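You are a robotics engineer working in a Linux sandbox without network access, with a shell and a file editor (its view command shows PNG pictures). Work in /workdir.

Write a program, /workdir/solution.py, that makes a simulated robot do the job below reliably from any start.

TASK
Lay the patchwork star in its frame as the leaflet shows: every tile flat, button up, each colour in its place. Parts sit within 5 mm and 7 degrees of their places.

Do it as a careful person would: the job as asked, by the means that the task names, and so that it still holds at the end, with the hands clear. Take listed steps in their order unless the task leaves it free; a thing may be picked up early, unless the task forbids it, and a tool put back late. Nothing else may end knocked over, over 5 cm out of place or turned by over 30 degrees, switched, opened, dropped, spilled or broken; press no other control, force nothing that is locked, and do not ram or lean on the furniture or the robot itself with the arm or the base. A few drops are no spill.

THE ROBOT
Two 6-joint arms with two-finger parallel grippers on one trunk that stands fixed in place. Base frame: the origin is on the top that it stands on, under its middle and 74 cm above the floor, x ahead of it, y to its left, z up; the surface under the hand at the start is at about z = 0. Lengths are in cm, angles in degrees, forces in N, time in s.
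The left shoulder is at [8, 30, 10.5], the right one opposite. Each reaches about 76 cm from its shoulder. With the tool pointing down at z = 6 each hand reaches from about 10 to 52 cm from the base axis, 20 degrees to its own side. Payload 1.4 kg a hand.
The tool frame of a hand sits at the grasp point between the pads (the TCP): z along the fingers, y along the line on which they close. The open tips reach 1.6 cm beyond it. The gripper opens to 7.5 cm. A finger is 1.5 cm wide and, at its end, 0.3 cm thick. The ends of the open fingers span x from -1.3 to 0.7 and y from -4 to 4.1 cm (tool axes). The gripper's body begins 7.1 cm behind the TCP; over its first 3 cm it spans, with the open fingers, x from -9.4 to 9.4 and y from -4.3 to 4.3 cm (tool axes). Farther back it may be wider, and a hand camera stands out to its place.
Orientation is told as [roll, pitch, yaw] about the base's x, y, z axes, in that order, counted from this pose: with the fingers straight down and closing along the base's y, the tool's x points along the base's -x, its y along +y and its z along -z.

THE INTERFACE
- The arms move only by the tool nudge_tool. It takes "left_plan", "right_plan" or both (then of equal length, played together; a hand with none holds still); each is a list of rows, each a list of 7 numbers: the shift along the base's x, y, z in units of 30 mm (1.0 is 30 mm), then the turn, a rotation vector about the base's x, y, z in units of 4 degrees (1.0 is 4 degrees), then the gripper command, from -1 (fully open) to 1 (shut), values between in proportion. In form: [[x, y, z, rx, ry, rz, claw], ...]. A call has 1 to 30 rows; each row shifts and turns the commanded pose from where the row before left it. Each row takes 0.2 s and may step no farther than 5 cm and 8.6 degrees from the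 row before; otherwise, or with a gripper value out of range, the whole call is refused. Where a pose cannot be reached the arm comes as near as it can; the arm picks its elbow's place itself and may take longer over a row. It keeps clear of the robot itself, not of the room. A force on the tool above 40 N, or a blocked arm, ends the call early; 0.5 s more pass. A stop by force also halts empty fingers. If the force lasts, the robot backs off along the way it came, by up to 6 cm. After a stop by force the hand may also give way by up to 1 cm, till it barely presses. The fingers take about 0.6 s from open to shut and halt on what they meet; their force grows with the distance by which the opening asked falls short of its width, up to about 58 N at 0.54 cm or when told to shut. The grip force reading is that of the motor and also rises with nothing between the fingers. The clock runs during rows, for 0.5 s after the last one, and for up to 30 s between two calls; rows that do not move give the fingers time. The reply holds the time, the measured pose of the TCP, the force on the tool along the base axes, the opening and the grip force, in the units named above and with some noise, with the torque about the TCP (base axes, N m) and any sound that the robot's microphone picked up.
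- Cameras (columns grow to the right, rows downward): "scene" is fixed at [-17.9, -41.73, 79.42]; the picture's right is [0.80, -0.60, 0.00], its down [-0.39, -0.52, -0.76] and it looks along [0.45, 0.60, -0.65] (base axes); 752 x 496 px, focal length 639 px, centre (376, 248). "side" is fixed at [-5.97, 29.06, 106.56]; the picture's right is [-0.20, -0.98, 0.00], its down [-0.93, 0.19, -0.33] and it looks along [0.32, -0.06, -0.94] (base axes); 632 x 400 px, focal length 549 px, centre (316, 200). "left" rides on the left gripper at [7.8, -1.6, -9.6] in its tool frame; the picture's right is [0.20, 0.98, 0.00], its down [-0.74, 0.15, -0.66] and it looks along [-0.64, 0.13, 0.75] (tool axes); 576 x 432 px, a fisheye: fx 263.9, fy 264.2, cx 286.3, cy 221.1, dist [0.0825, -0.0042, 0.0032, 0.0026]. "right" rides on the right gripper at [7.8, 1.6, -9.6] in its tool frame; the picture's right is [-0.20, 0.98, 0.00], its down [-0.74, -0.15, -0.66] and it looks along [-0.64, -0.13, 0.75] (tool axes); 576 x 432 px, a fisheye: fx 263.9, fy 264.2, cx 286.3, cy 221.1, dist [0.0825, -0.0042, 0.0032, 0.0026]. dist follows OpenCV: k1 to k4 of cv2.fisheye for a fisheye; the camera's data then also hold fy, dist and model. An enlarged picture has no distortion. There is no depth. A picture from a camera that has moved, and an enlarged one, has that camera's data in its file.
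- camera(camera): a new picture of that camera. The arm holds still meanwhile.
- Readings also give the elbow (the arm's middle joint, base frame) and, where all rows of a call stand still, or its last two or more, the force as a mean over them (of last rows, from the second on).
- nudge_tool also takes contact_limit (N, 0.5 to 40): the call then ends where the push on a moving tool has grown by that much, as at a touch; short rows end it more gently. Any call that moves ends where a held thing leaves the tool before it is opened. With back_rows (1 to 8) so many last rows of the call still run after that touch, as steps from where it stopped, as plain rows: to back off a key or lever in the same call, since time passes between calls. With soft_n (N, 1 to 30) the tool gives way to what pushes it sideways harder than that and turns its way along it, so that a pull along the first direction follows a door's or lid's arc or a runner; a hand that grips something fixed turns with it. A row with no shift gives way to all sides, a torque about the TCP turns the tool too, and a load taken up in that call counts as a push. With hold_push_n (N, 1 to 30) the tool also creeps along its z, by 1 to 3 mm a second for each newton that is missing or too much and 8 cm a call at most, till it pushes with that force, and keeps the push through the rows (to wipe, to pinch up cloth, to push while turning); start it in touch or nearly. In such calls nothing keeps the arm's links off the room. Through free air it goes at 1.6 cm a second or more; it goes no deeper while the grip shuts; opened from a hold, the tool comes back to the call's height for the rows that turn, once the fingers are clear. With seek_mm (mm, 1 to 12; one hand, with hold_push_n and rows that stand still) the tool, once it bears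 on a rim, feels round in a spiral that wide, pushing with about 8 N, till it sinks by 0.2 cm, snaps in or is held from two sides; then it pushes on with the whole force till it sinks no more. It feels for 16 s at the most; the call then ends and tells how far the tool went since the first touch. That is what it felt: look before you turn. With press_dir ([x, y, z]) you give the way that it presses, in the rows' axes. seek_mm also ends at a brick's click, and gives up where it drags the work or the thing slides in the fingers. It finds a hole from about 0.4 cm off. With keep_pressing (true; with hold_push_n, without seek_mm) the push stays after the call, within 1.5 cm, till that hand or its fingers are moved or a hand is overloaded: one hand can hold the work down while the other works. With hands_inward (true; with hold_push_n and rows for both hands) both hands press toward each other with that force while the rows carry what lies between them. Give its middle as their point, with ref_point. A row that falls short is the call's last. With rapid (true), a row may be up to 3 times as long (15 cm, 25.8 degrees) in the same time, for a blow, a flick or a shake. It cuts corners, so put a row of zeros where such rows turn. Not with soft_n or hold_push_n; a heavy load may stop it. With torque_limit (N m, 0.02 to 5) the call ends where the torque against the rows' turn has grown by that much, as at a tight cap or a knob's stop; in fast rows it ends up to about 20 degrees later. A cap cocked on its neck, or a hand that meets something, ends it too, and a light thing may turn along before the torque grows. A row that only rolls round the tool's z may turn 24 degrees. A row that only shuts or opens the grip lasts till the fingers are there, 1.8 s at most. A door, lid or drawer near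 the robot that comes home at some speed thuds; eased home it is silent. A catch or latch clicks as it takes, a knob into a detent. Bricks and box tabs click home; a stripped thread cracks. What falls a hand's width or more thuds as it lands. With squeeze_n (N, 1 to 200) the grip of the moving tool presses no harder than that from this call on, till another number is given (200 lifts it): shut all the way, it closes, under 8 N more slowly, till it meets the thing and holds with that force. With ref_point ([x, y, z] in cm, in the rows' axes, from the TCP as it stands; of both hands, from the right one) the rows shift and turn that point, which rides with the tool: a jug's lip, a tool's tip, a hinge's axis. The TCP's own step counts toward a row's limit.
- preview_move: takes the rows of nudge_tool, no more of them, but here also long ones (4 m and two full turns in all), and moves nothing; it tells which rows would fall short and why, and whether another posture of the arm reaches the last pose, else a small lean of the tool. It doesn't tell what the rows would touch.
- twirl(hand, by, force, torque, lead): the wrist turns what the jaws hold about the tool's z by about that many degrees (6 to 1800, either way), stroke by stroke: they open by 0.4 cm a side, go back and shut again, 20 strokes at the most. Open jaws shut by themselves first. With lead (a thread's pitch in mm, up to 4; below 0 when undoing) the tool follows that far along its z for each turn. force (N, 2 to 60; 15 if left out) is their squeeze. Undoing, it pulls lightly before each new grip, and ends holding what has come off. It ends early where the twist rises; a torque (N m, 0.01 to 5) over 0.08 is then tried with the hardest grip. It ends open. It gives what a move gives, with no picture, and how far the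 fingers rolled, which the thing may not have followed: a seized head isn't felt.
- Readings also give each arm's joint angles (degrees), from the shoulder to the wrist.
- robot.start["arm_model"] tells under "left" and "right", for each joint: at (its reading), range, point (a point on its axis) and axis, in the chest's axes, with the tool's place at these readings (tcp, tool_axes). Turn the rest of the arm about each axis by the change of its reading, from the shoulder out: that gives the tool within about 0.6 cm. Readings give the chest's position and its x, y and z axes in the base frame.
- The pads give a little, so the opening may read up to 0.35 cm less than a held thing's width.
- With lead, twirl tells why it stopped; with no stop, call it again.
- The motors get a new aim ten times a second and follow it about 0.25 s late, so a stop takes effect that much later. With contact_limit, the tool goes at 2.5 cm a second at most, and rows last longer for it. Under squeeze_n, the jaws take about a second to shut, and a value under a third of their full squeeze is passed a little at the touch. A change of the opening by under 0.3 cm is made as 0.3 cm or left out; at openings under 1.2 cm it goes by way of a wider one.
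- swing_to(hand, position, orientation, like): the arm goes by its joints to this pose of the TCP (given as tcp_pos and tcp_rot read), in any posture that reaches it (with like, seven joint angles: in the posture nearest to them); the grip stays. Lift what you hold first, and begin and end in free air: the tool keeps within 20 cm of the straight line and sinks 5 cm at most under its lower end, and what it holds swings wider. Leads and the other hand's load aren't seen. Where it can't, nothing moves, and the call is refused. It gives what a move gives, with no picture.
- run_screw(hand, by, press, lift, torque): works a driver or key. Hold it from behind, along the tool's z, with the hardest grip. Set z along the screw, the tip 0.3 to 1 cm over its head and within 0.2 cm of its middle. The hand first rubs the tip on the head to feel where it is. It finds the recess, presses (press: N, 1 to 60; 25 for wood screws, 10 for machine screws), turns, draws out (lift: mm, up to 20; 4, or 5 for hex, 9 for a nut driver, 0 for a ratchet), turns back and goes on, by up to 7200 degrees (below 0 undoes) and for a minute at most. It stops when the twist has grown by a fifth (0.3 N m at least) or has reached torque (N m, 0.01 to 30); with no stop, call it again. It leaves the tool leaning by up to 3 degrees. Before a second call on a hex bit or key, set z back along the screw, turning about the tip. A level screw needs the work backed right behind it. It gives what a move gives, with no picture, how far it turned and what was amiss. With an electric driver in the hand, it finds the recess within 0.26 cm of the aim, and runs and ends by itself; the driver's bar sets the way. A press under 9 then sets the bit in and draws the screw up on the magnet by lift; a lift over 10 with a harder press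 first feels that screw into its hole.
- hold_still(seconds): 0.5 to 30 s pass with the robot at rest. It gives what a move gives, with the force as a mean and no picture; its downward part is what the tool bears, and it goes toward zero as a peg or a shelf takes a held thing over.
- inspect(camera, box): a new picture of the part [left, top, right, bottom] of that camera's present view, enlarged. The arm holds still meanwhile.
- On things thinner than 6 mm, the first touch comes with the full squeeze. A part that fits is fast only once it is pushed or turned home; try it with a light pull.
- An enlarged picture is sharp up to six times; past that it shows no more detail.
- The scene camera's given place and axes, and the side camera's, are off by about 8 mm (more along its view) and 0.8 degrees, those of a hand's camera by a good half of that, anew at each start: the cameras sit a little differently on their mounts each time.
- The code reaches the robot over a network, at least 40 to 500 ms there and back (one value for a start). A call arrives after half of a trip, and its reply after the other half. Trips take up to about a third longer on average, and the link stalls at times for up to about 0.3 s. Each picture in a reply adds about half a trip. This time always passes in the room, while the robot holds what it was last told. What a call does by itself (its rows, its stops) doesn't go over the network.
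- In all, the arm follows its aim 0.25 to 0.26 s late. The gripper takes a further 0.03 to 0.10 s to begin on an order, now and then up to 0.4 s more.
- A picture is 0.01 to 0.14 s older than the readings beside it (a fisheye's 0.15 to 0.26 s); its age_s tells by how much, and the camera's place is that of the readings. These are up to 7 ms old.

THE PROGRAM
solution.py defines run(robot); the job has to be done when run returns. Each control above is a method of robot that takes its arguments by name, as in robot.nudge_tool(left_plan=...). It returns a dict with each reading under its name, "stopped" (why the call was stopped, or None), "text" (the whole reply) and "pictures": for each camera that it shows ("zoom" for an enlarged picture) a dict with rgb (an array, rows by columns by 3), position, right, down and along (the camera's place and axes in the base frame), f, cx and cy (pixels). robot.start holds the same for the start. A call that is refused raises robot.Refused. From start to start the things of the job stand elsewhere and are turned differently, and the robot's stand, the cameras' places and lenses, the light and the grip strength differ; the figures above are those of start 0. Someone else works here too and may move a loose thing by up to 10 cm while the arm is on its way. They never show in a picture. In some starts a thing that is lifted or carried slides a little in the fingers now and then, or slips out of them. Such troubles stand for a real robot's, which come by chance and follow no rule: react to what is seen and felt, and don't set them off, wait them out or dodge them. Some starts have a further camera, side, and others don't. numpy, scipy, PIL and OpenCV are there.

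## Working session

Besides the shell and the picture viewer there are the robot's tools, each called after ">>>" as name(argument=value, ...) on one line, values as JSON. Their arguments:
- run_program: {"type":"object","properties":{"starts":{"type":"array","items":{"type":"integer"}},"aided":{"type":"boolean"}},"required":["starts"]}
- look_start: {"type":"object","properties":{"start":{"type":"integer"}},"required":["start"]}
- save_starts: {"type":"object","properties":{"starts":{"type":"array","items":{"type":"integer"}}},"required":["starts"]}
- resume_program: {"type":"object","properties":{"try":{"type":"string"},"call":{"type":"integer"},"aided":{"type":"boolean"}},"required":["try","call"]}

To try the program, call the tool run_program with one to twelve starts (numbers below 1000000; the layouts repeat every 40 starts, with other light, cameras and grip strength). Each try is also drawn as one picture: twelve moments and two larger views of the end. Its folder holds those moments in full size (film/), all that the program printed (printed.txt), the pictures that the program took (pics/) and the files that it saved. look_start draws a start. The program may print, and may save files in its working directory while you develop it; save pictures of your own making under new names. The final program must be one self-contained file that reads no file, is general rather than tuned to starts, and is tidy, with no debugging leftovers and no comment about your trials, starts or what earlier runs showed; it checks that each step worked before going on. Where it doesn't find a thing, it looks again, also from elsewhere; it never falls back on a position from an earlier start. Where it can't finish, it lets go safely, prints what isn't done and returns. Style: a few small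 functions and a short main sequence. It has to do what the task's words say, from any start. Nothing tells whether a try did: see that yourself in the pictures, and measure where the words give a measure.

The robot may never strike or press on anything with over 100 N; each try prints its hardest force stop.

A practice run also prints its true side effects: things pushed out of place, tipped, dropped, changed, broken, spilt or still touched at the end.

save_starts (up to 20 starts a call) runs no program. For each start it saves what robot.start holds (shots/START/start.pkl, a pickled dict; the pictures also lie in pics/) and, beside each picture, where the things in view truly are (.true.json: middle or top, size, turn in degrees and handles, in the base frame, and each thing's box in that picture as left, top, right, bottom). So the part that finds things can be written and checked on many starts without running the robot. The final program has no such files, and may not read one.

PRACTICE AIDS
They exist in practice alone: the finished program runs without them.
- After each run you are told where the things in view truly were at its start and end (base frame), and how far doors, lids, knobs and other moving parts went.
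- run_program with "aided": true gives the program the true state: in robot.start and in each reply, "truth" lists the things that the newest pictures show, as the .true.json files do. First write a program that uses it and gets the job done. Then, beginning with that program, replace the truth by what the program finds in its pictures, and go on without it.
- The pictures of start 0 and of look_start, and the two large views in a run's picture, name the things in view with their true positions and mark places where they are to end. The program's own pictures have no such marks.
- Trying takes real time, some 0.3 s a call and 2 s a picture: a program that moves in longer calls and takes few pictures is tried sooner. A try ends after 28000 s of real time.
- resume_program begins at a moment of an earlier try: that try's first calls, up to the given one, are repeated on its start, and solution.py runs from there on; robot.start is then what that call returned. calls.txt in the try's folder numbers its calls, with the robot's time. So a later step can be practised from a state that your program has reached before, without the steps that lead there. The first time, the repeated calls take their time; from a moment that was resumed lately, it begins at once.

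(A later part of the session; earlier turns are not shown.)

View /workdir/out/m_scene_0.png

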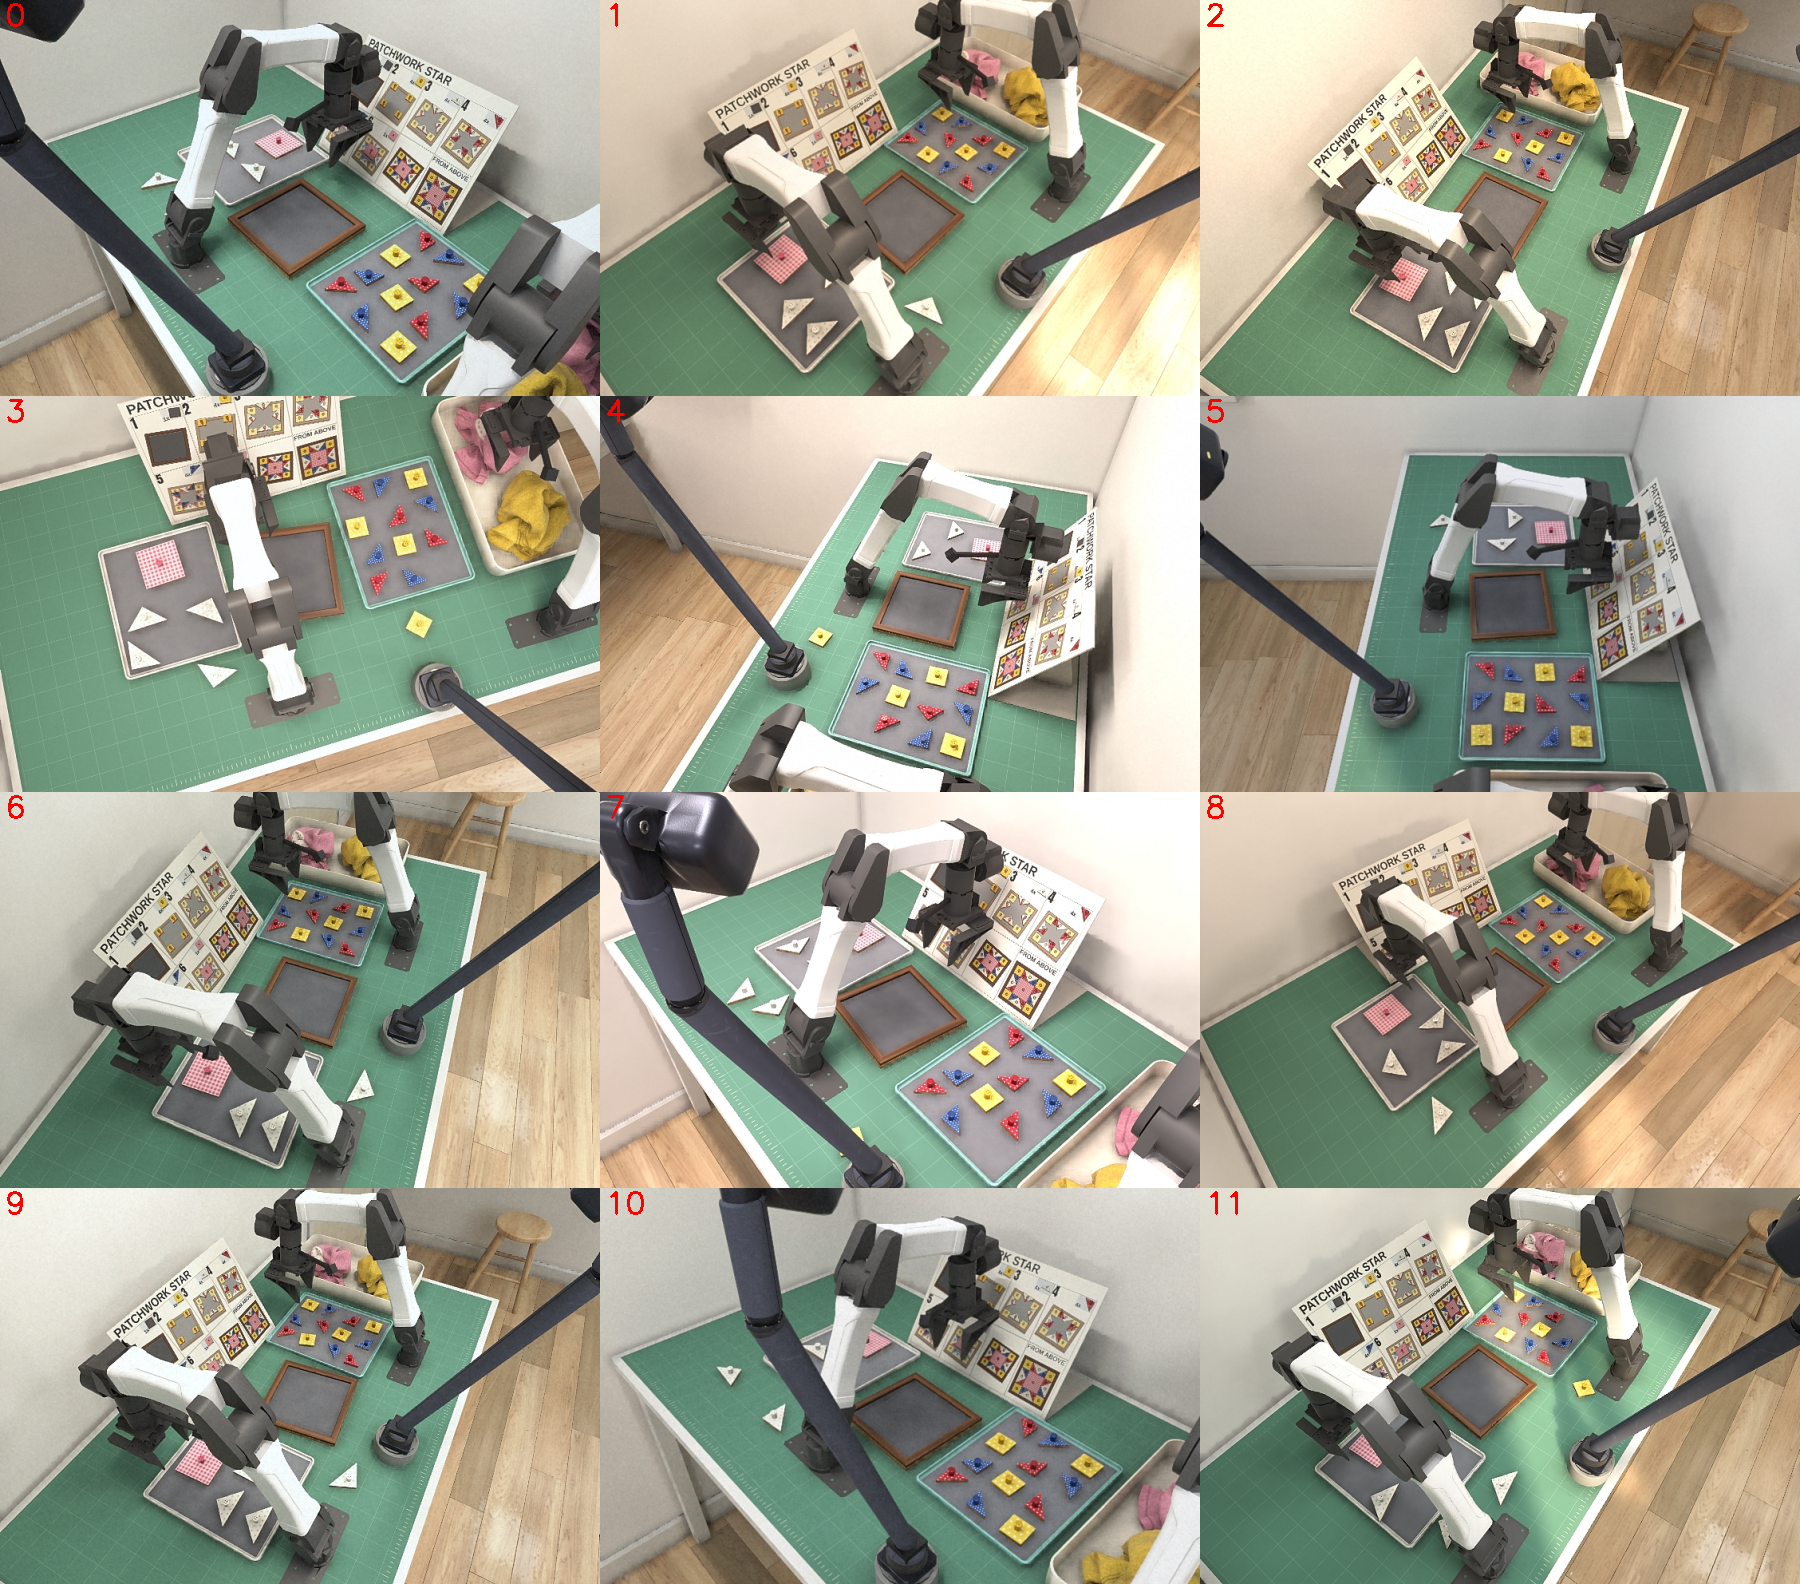

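View /workdir/out/m_side_0.png

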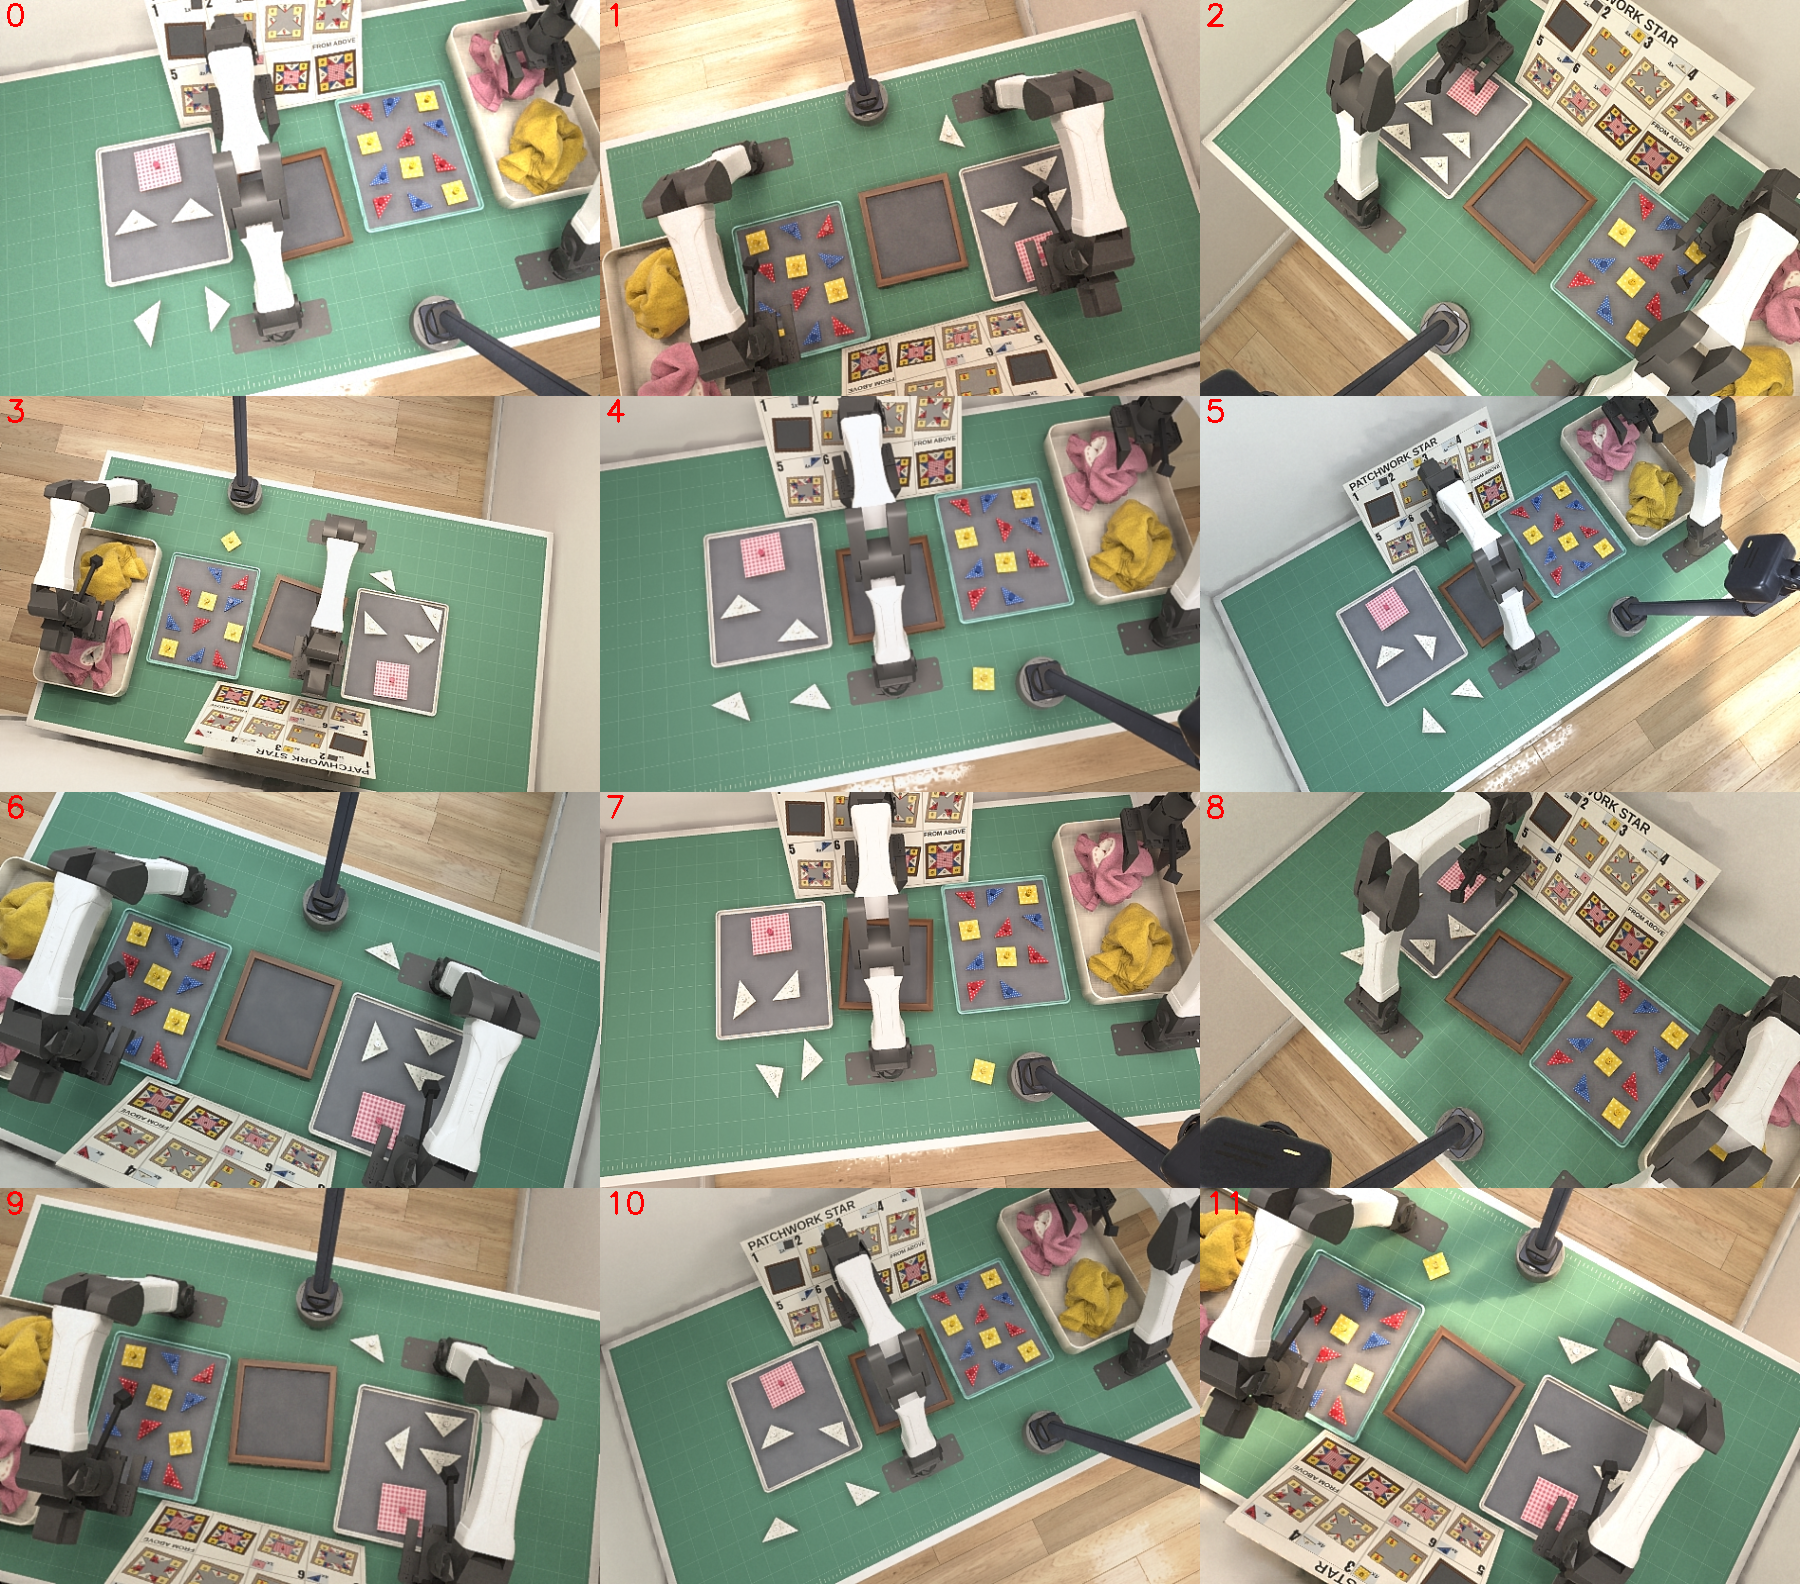

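View /workdir/out/m_scene_12.png

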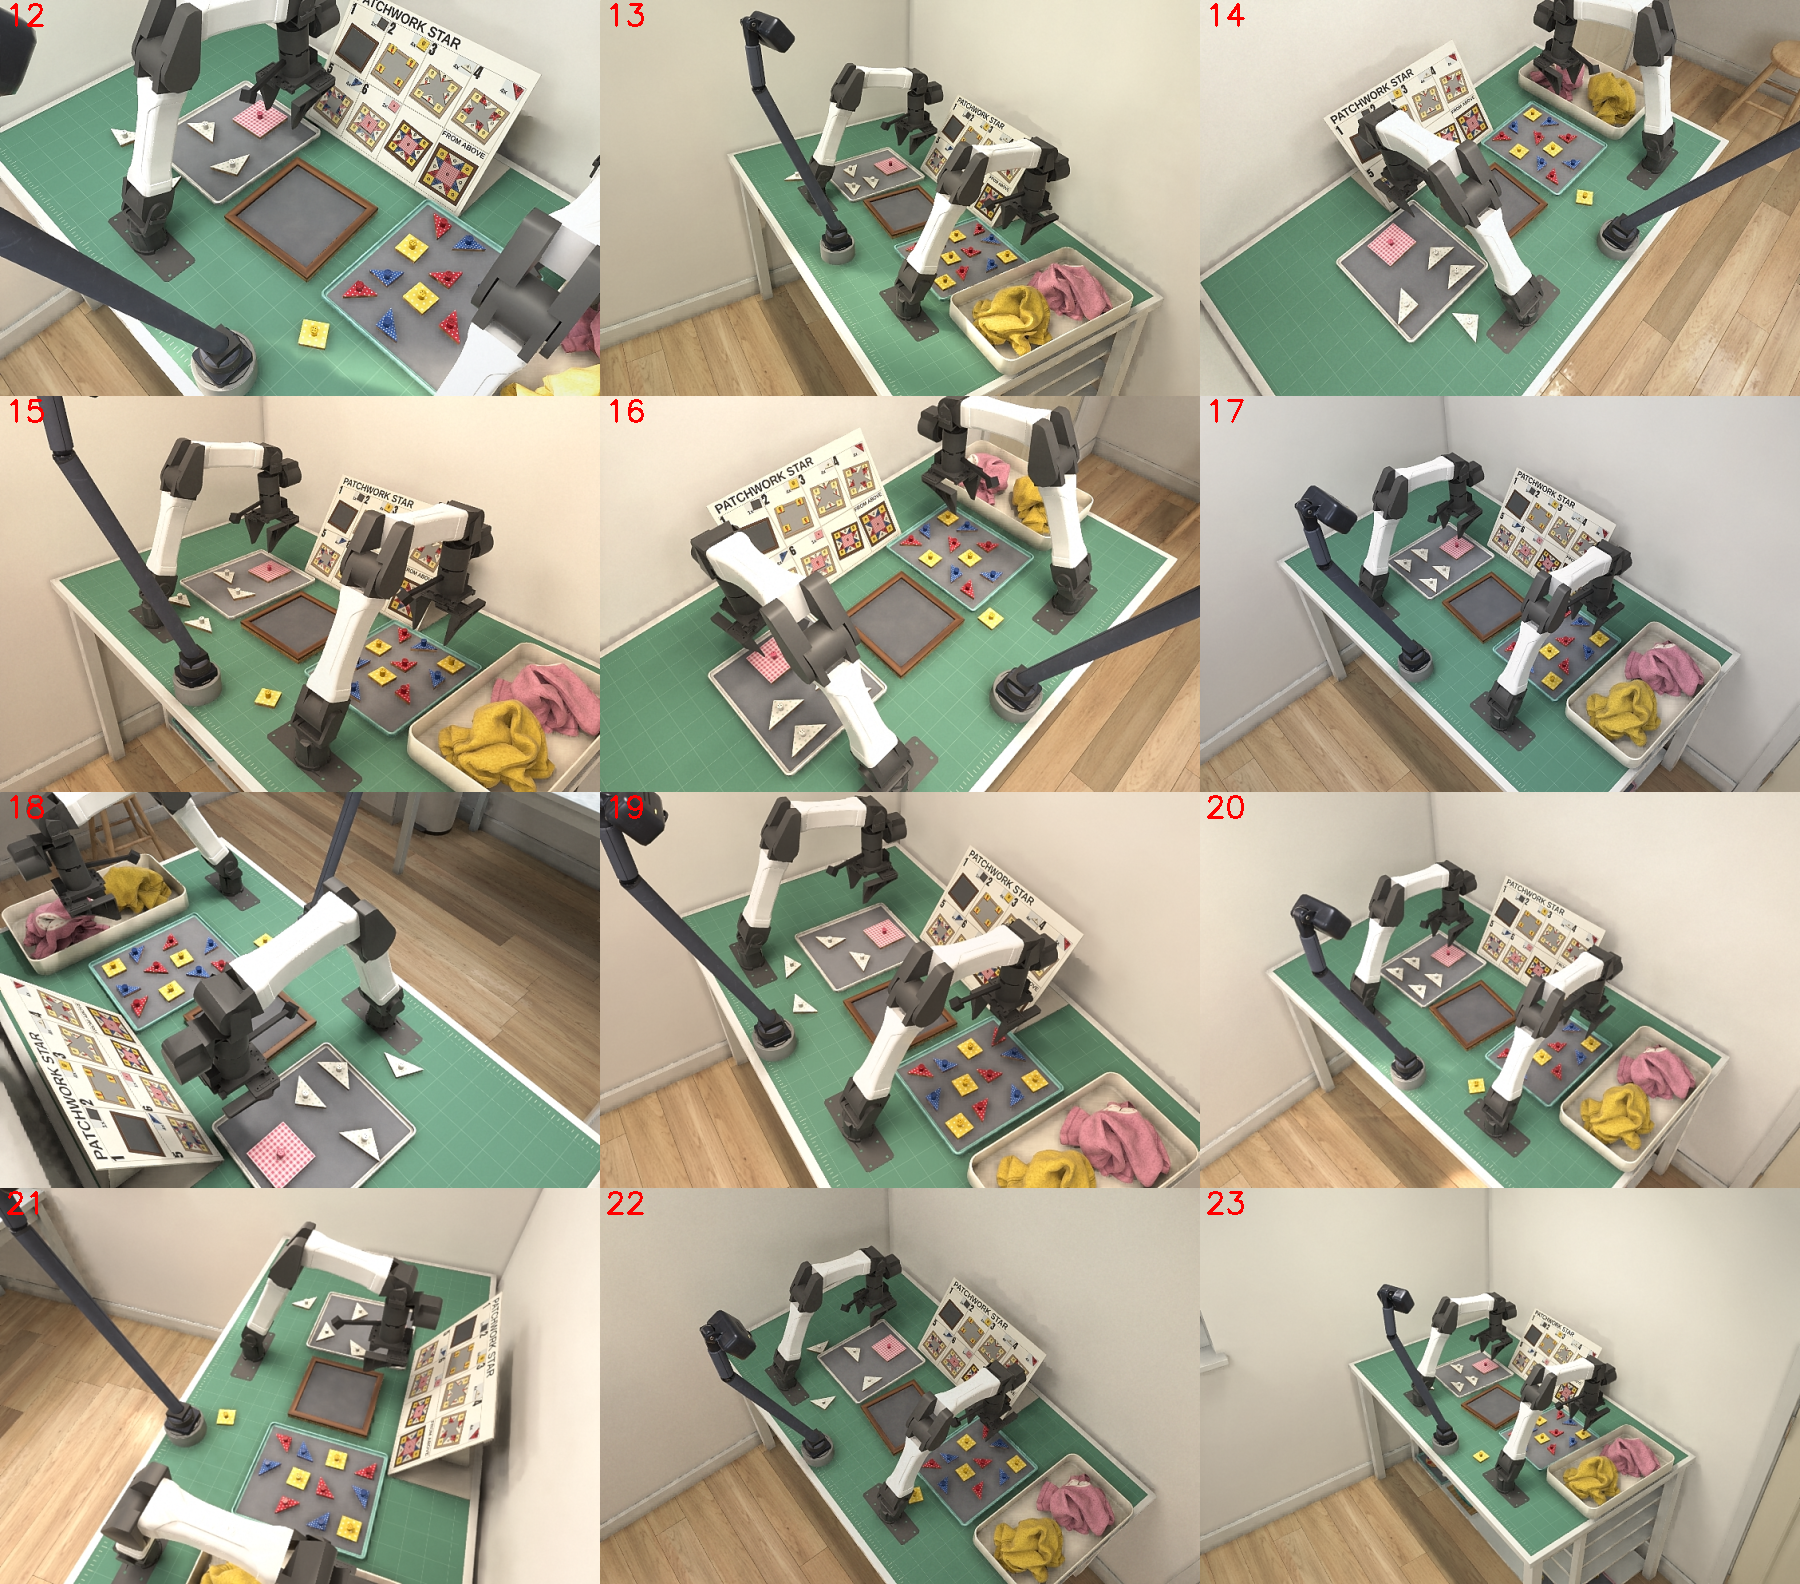

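View /workdir/out/m_scene_24.png

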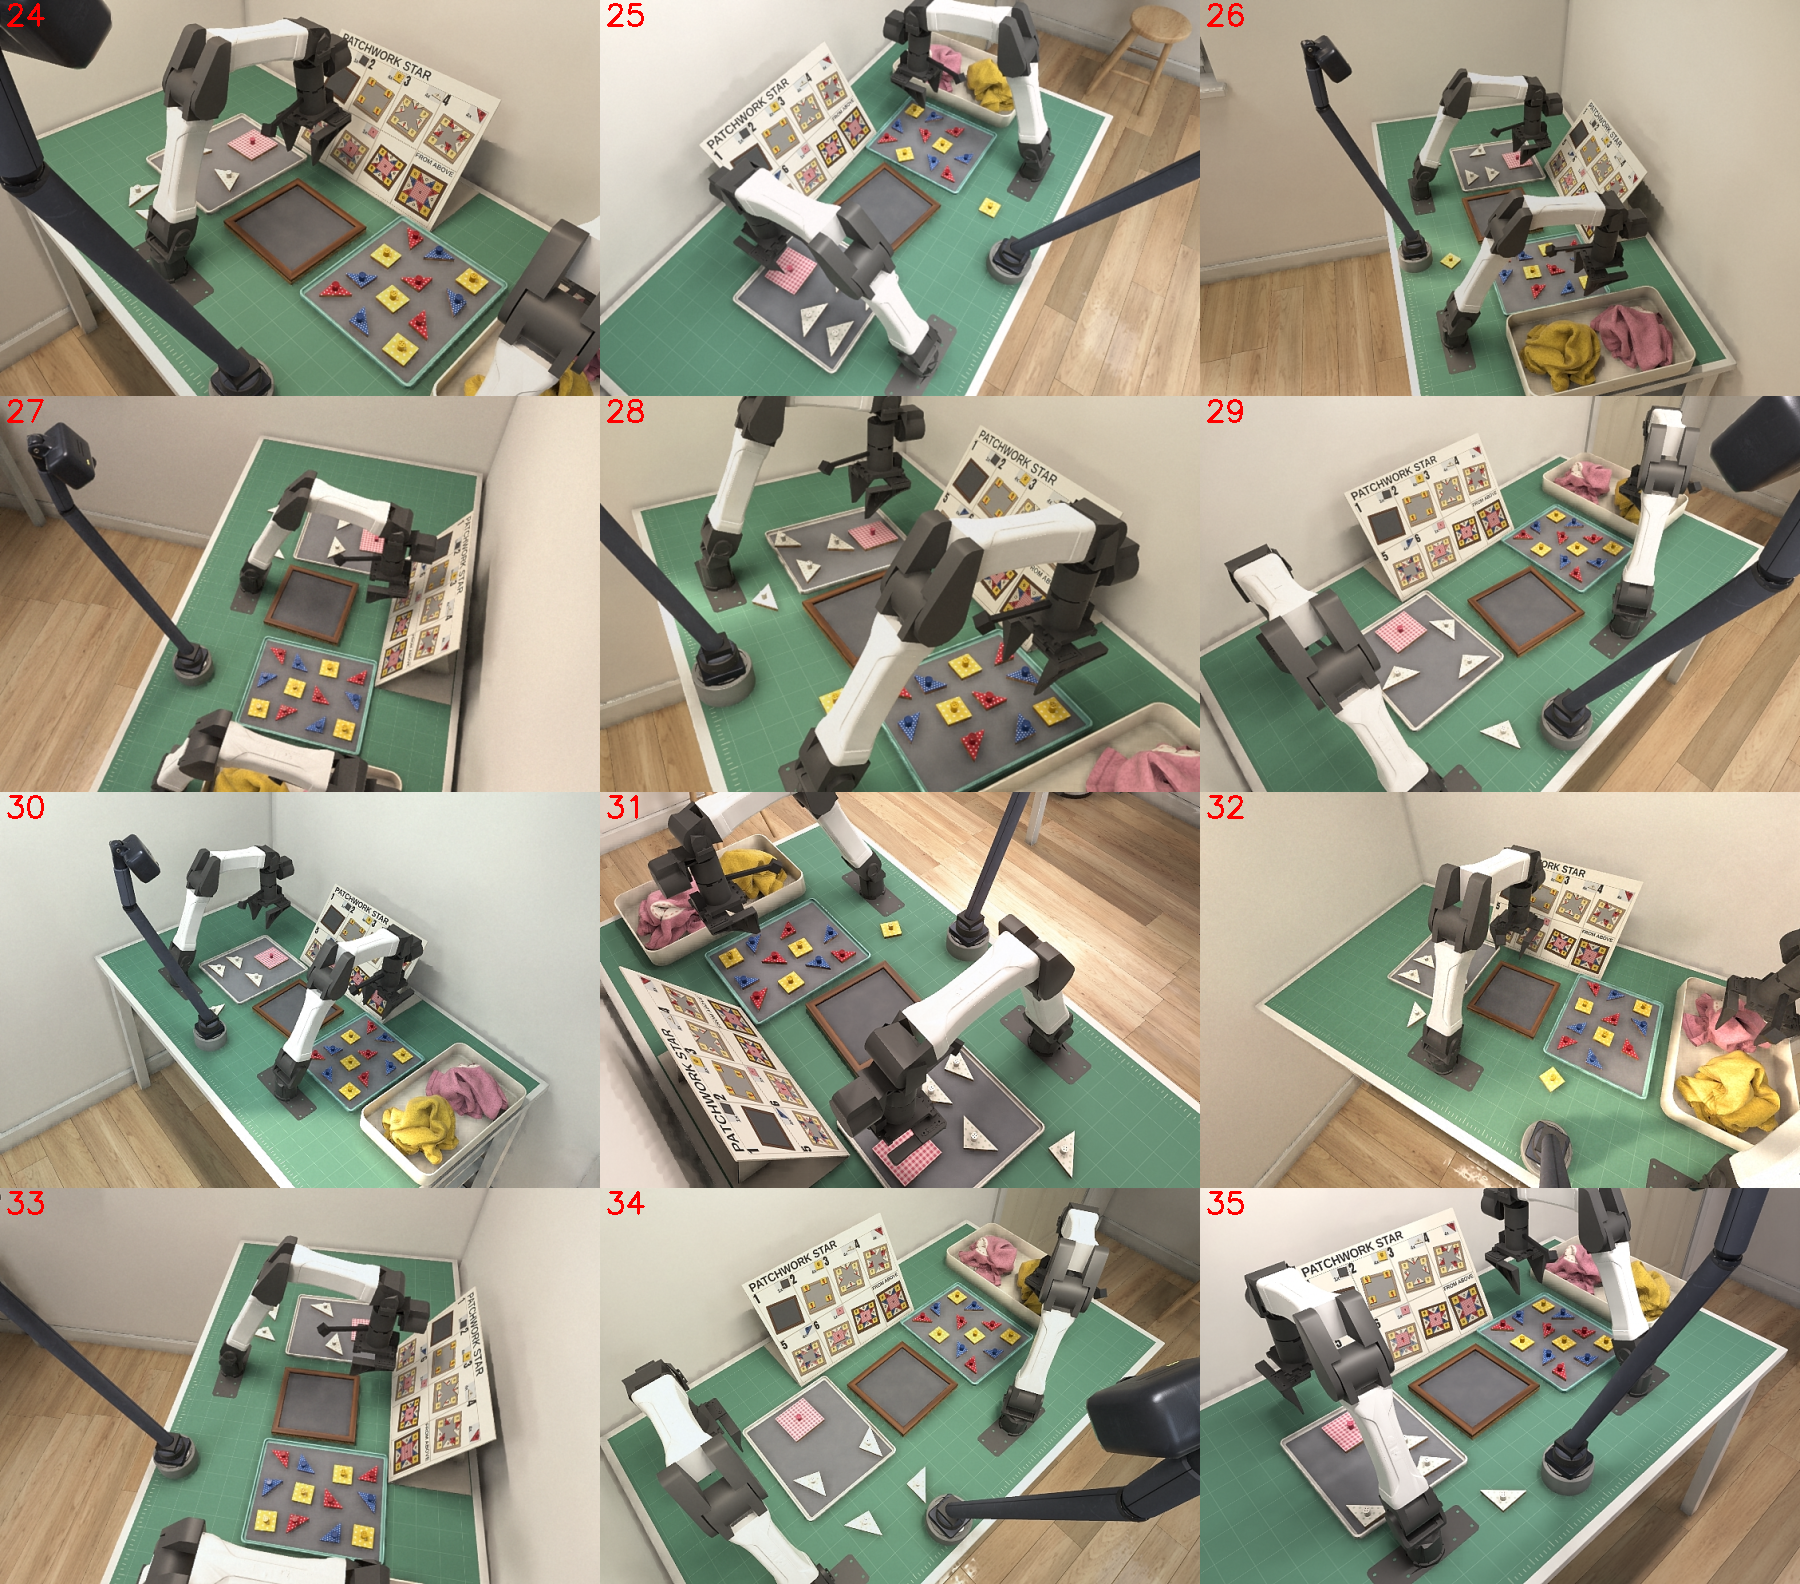

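```bash
cd /workdir; cat > solution.py <<'E'
import numpy as np, pickle
def run(robot):
    print(robot.start.keys())
    print(robot.start.get('truth'))
    r=robot.nudge_tool(left_plan=[[-0.3,0,0.5,0,0,0,-1]]*6)
    print(r.keys(), r['text'], list(r['pictures']))
    print(r.get('truth'))
    r=robot.nudge_tool(left_plan=[[-0.3,1,0.0,0,0,0,-1]]*8)
    r=robot.camera(camera='scene')
    print(r.keys(), r['text'], list(r['pictures']))
    r=robot.inspect(camera='scene',box=[410,30,690,300])
    print(r['text'],{k:(v if k!='rgb' else v.shape) for k,v in r['pictures']['zoom'].items()})
    r=robot.inspect(camera='scene',box=[500,190,610,290])
    r=robot.inspect(camera='scene',box=[400,280,600,460])
    r=robot.inspect(camera='scene',box=[280,215,470,355])
    r=robot.inspect(camera='side',box=[270,30,380,110])
    r=robot.inspect(camera='left',box=[100,0,460,270])
    print(r['text'],{k:(v if k!='rgb' else v.shape) for k,v in r['pictures']['zoom'].items()})
    print(robot.preview_move(left_plan=[[0,0,0,0,0,20,-1]])['text'])
    print(robot.preview_move(left_plan=[[0,0,0,0,0,40,-1]]))
E
```

```text
(no output)
```

>>> run_program(starts=[0], aided=true)

```text
start 0: the program ran to its end; ended at 6 s after 11 calls; force stops 0; side effects: none; picture: runs/004_start0/film.png
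truly, at the start (base frame, cm): patchwork frame middle [28.8, 23.3, 1.0], turned -177.0 degrees; pink centre tile middle [43.0, 50.0, 1.7], turned -87.0 degrees; red point tile middle [24.7, 3.6, 1.7], turned -177.0 degrees; red point tile middle [31.9, -11.6, 1.7], turned -94.0 degrees; red point tile middle [39.1, -4.0, 1.7], turned 2.0 degrees; red point tile middle [46.3, 3.6, 1.7], turned 88.0 degrees; blue point tile middle [24.7, -4.0, 1.7], turned -87.0 degrees; blue point tile middle [31.9, 3.6, 1.7], turned -4.0 degrees; blue point tile middle [39.1, -11.6, 1.7], turned 92.0 degrees; blue point tile middle [46.3, -4.0, 1.7], turned 178.0 degrees; white triangle tile middle [12.0, 56.2, 1.2], turned -19.0 degrees; white triangle tile middle [11.9, 41.4, 1.2], turned 179.0 degrees; white triangle tile middle [32.5, 56.0, 1.7], turned -88.0 degrees; white triangle tile middle [32.5, 44.0, 1.7], turned -92.0 degrees; yellow corner tile middle [24.7, -11.6, 1.7], turned -87.0 degrees; yellow corner tile middle [31.9, -4.0, 1.7], turned -94.0 degrees
truly, at the end (base frame, cm): patchwork frame middle [28.8, 23.3, 1.0], turned -177.0 degrees; pink centre tile middle [43.0, 50.0, 1.7], turned -87.0 degrees; red point tile middle [24.7, 3.6, 1.7], turned -177.0 degrees; red point tile middle [31.9, -11.6, 1.7], turned -94.0 degrees; red point tile middle [39.1, -4.0, 1.7], turned 2.0 degrees; red point tile middle [46.3, 3.6, 1.7], turned 88.0 degrees; blue point tile middle [24.7, -4.0, 1.7], turned -87.0 degrees; blue point tile middle [31.9, 3.6, 1.7], turned -4.0 degrees; blue point tile middle [39.1, -11.6, 1.7], turned 92.0 degrees; blue point tile middle [46.3, -4.0, 1.7], turned 178.0 degrees; white triangle tile middle [12.0, 56.2, 1.2], turned -19.0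 degrees; white triangle tile middle [11.9, 41.4, 1.2], turned 179.0 degrees; white triangle tile middle [32.5, 56.0, 1.7], turned -88.0 degrees; white triangle tile middle [32.5, 44.0, 1.7], turned -92.0 degrees; yellow corner tile middle [24.7, -11.6, 1.7], turned -87.0 degrees; yellow corner tile middle [31.9, -4.0, 1.7], turned -94.0 degrees
, 'right': array([-0.2198,  0.9756, -0.0067]), 'down': array([0.7248, 0.1679, 0.6683]), 'along': array([ 0.653 ,  0.142 , -0.7438]), 'f': 294.8, 'cx': 301.4, 'cy': 434.9, 'age_s': 0.223, 'rgb': (576, 576, 3)}
every row is in reach
{'stopped': None, 'text': 'every row is in reach', 'every row is in reach': '', 'truth': [{'name': 'patchwork frame', 'centre': [28.8, 23.3, 1.0], 'size': [21.2, 21.2, 2.0], 'yaw': -177.0, 'tilt': 0, 'foot_top_z': [0.0, 2.0]}, {'name': 'pink centre tile', 'centre': [43.0, 50.0, 1.7], 'size': [8.9, 8.9, 2.4], 'yaw': -87.0, 'tilt': 0, 'foot_top_z': [0.5, 2.9]}, {'name': 'red point tile', 'centre': [24.7, 3.6, 1.7], 'size': [4.4, 4.4, 2.4], 'yaw': -177.0, 'tilt': 0, 'foot_top_z': [0.5, 2.9]}, {'name': 'red point tile', 'centre': [31.9, -11.6, 1.7], 'size': [4.4, 4.4, 2.4], 'yaw': -94.0, 'tilt': 0, 'foot_top_z': [0.5, 2.9]}, {'name': 'red point tile', 'centre': [39.1, -4.0, 1.7], 'size': [4.4, 4.4, 2.4], 'yaw': 2.0, 'tilt': 0, 'foot_top_z': [0.5, 2.9]}, {'name': 'red point tile', 'centre': [46.3, 3.6, 1.7], 'size': [4.4, 4.4, 2.4], 'yaw': 88.0, 'tilt': 0, 'foot_top_z': [0.5, 2.9]}, {'name': 'blue point tile', 'centre': [24.7, -4.0, 1.7], 'size': [4.4, 4.4, 2.4], 'yaw': -87.0, 'tilt': 0, 'foot_top_z': [0.5, 2.9]}, {'name': 'blue point tile', 'centre': [31.9, 3.6, 1.7], 'size': [4.4, 4.4, 2.4], 'yaw': -4.0, 'tilt': 0, 'foot_top_z': [0.5, 2.9]}, {'name': 'blue point tile', 'centre': [39.1, -11.6, 1.7], 'size':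 [4.4, 4.4, 2.4], 'yaw': 92.0, 'tilt': 0, 'foot_top_z': [0.5, 2.9]}, {'name': 'blue point tile', 'centre': [46.3, -4.0, 1.7], 'size': [4.4, 4.4, 2.4], 'yaw': 178.0, 'tilt': 0, 'foot_top_z': [0.5, 2.9]}, {'name': 'white triangle tile', 'centre': [12.0, 56.2, 1.2], 'size': [8.9, 4.4, 2.4], 'yaw': -19.0, 'tilt': 0, 'foot_top_z': [0.0, 2.4]}, {'name': 'white triangle tile', 'centre': [11.9, 41.4, 1.2], 'size': [8.9, 4.4, 2.4], 'yaw': 179.0, 'tilt': 0, 'foot_top_z': [0.0, 2.4]}, {'name': 'white triangle tile', 'centre': [32.5, 56.0, 1.7], 'size': [8.9, 4.4, 2.4], 'yaw': -88.0, 'tilt': 0, 'foot_top_z': [0.5, 2.9]}, {'name': 'white triangle tile', 'centre': [32.5, 44.0, 1.7], 'size': [8.9, 4.4, 2.4], 'yaw': -92.0, 'tilt': 0, 'foot_top_z': [0.5, 2.9]}, {'name': 'yellow corner tile', 'centre': [24.7, -11.6, 1.7], 'size': [4.4, 4.4, 2.4], 'yaw': -87.0, 'tilt': 0, 'foot_top_z': [0.5, 2.9]}, {'name': 'yellow corner tile', 'centre': [31.9, -4.0, 1.7], 'size': [4.4, 4.4, 2.4], 'yaw': -94.0, 'tilt': 0, 'foot_top_z': [0.5, 2.9]}], 'pictures': {}}
```

```bash
cd /workdir; ls runs/004_start0 runs/004_start0/*/; cat runs/004_start0/calls.txt | cut -c1-200; cut -c1-600 runs/004_start0/printed.txt | head -90
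```

```text
runs/004_start0:
calls.txt
film
film.png
pics
printed.txt
solution.py

runs/004_start0/film/:
00_0s.png
01_0s.png
02_0s.png
03_4s.png
04_4s.png
05_4s.png
06_4s.png
07_4s.png
08_4s.png
09_6s.png
10_6s.png
11_6s.png

runs/004_start0/pics/:
000_left.json
000_left.png
000_right.json
000_right.png
000_scene.json
000_scene.png
000_side.json
000_side.png
003_scene.json
003_scene.png
004_zoom.json
004_zoom.png
005_zoom.json
005_zoom.png
006_zoom.json
006_zoom.png
007_zoom.json
007_zoom.png
008_zoom.json
008_zoom.png
009_zoom.json
009_zoom.png
1 1.5 s nudge_tool
2 3.5 s nudge_tool
3 3.8 s camera
4 4.0 s inspect
5 4.3 s inspect
6 4.6 s inspect
7 4.8 s inspect
8 5.1 s inspect
9 5.4 s inspect
10 5.7 s preview_move
11 5.9 s preview_move
dict_keys(['stopped', 'text', 'time_s', 'left_tcp_pos', 'left_tcp_rot', 'left_wrist_force', 'left_torque', 'left_gripper_width', 'left_grip_force', 'left_joint angles', 'left_elbow', 'right_tcp_pos', 'right_tcp_rot', 'right_wrist_force', 'right_torque', 'right_gripper_width', 'right_grip_force', 'right_joint angles', 'right_elbow', 'chest position', 'chest axes', 'truth', 'pictures', 'arm_model'])
[{'name': 'patchwork frame', 'centre': [28.8, 23.3, 1.0], 'size': [21.2, 21.2, 2.0], 'yaw': -177.0, 'tilt': 0, 'foot_top_z': [0.0, 2.0]}, {'name': 'pink centre tile', 'centre': [43.0, 50.0, 1.7], 'size': [8.9, 8.9, 2.4], 'yaw': -87.0, 'tilt': 0, 'foot_top_z': [0.5, 2.9]}, {'name': 'red point tile', 'centre': [24.7, 3.6, 1.7], 'size': [4.4, 4.4, 2.4], 'yaw': -177.0, 'tilt': 0, 'foot_top_z': [0.5, 2.9]}, {'name': 'red point tile', 'centre': [31.9, -11.6, 1.7], 'size': [4.4, 4.4, 2.4], 'yaw': -94.0, 'tilt': 0, 'foot_top_z': [0.5, 2.9]}, {'name': 'red point tile', 'centre': [39.1, -4.0, 1.7], 'siz
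dict_keys(['stopped', 'text', 'time_s', 'left_tcp_pos', 'left_tcp_rot', 'left_wrist_force', 'left_torque', 'left_gripper_width', 'left_grip_force', 'left_joint angles', 'left_elbow', 'left hand out of reach, approached as far as the arm can', 'right_tcp_pos', 'right_tcp_rot', 'right_wrist_force', 'right_torque', 'right_gripper_width', 'right_grip_force', 'right_joint angles', 'right_elbow', "left joints allow a turn about the tool's z of", 'chest position', 'chest axes', 'truth', 'pictures']) time_s: 1.5
left_tcp_pos: [36.83, 29.21, 15.5]
left_tcp_rot: [-1.2, 1.4, 0.3]
left_wrist_force: [0.4, 0.3, -4.2]
left_torque: [-0.03, -0.11, 0.01]
left_gripper_width: 7.5
left_grip_force: 0.1
left_joint angles: [0.7, 19.7, 0.0, 74.8, 86.9, 88.8, 1.0]
left_elbow: [16.9, 29.9, 35.4]
left hand out of reach, approached as far as the arm can: row 4 (row 4: joint 4 at its end (1 is at the shoulder); short by 0.8 cm and 0.0 degrees)
right_tcp_pos: [40.06, -29.32, 12.23]
right_tcp_rot: [0.9, 0.2, -0.3]
right_wrist_force: [0.1, 0.0, -0.7]
right_torque: [-0.01, 0.0, 0.01]
right_gripper_width: 7.5
right_grip_force: 0.1
right_joint angles: [0.6, 25.5, 0.0, 73.9, 80.8, 89.1, 0.9]
right_elbow: [19.38, -29.91, 34.29]
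left joints allow a turn about the tool's z of: [120.0, -120.0]
chest position: [-0.02, 0.01, 10.53]
chest axes: [[1.0, 0.0, 0.0], [0.0, 1.0, 0.0], [0.0, 0.0, 1.0]] []
[{'name': 'patchwork frame', 'centre': [28.8, 23.3, 1.0], 'size': [21.2, 21.2, 2.0], 'yaw': -177.0, 'tilt': 0, 'foot_top_z': [0.0, 2.0]}, {'name': 'pink centre tile', 'centre': [43.0, 50.0, 1.7], 'size': [8.9, 8.9, 2.4], 'yaw': -87.0, 'tilt': 0, 'foot_top_z': [0.5, 2.9]}, {'name': 'red point tile', 'centre': [24.7, 3.6, 1.7], 'size': [4.4, 4.4, 2.4], 'yaw': -177.0, 'tilt': 0, 'foot_top_z': [0.5, 2.9]}, {'name': 'red point tile', 'centre': [31.9, -11.6, 1.7], 'size': [4.4, 4.4, 2.4], 'yaw': -94.0, 'tilt': 0, 'foot_top_z': [0.5, 2.9]}, {'name': 'red point tile', 'centre': [39.1, -4.0, 1.7], 'siz
dict_keys(['stopped', 'text', 'taken', 'truth', 'pictures']) taken ['scene']
1.84 times; it has an f, cx and cy of its own {'position': array([-17.9 , -41.73,  79.42]), 'right': array([ 0.7998, -0.6002,  0.    ]), 'down': array([-0.3928, -0.5234, -0.7561]), 'along': array([ 0.4539,  0.6048, -0.6544]), 'f': 1174.1, 'cx': 61.3, 'cy': 400.5, 'age_s': 0.083, 'rgb': (496, 752, 3)}
1.12 times; it has an f, cx and cy of its own {'position': array([22.38, 47.28, 26.24]), 'right': array([-0.2198,  0.9756, -0.0067]), 'down': array([0.7248, 0.1679, 0.6683]), 'along': array([ 0.653 ,  0.142 , -0.7438]), 'f': 294.8, 'cx': 301.4, 'cy': 434.9, 'age_s': 0.223, 'rgb': (576, 576, 3)}
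every row is in reach
{'stopped': None, 'text': 'every row is in reach', 'every row is in reach': '', 'truth': [{'name': 'patchwork frame', 'centre': [28.8, 23.3, 1.0], 'size': [21.2, 21.2, 2.0], 'yaw': -177.0, 'tilt': 0, 'foot_top_z': [0.0, 2.0]}, {'name': 'pink centre tile', 'centre': [43.0, 50.0, 1.7], 'size': [8.9, 8.9, 2.4], 'yaw': -87.0, 'tilt': 0, 'foot_top_z': [0.5, 2.9]}, {'name': 'red point tile', 'centre': [24.7, 3.6, 1.7], 'size': [4.4, 4.4, 2.4], 'yaw': -177.0, 'tilt': 0, 'foot_top_z': [0.5, 2.9]}, {'name': 'red point tile', 'centre': [31.9, -11.6, 1.7], 'size': [4.4, 4.4, 2.4], 'yaw': -94.0, 'tilt': 0
```

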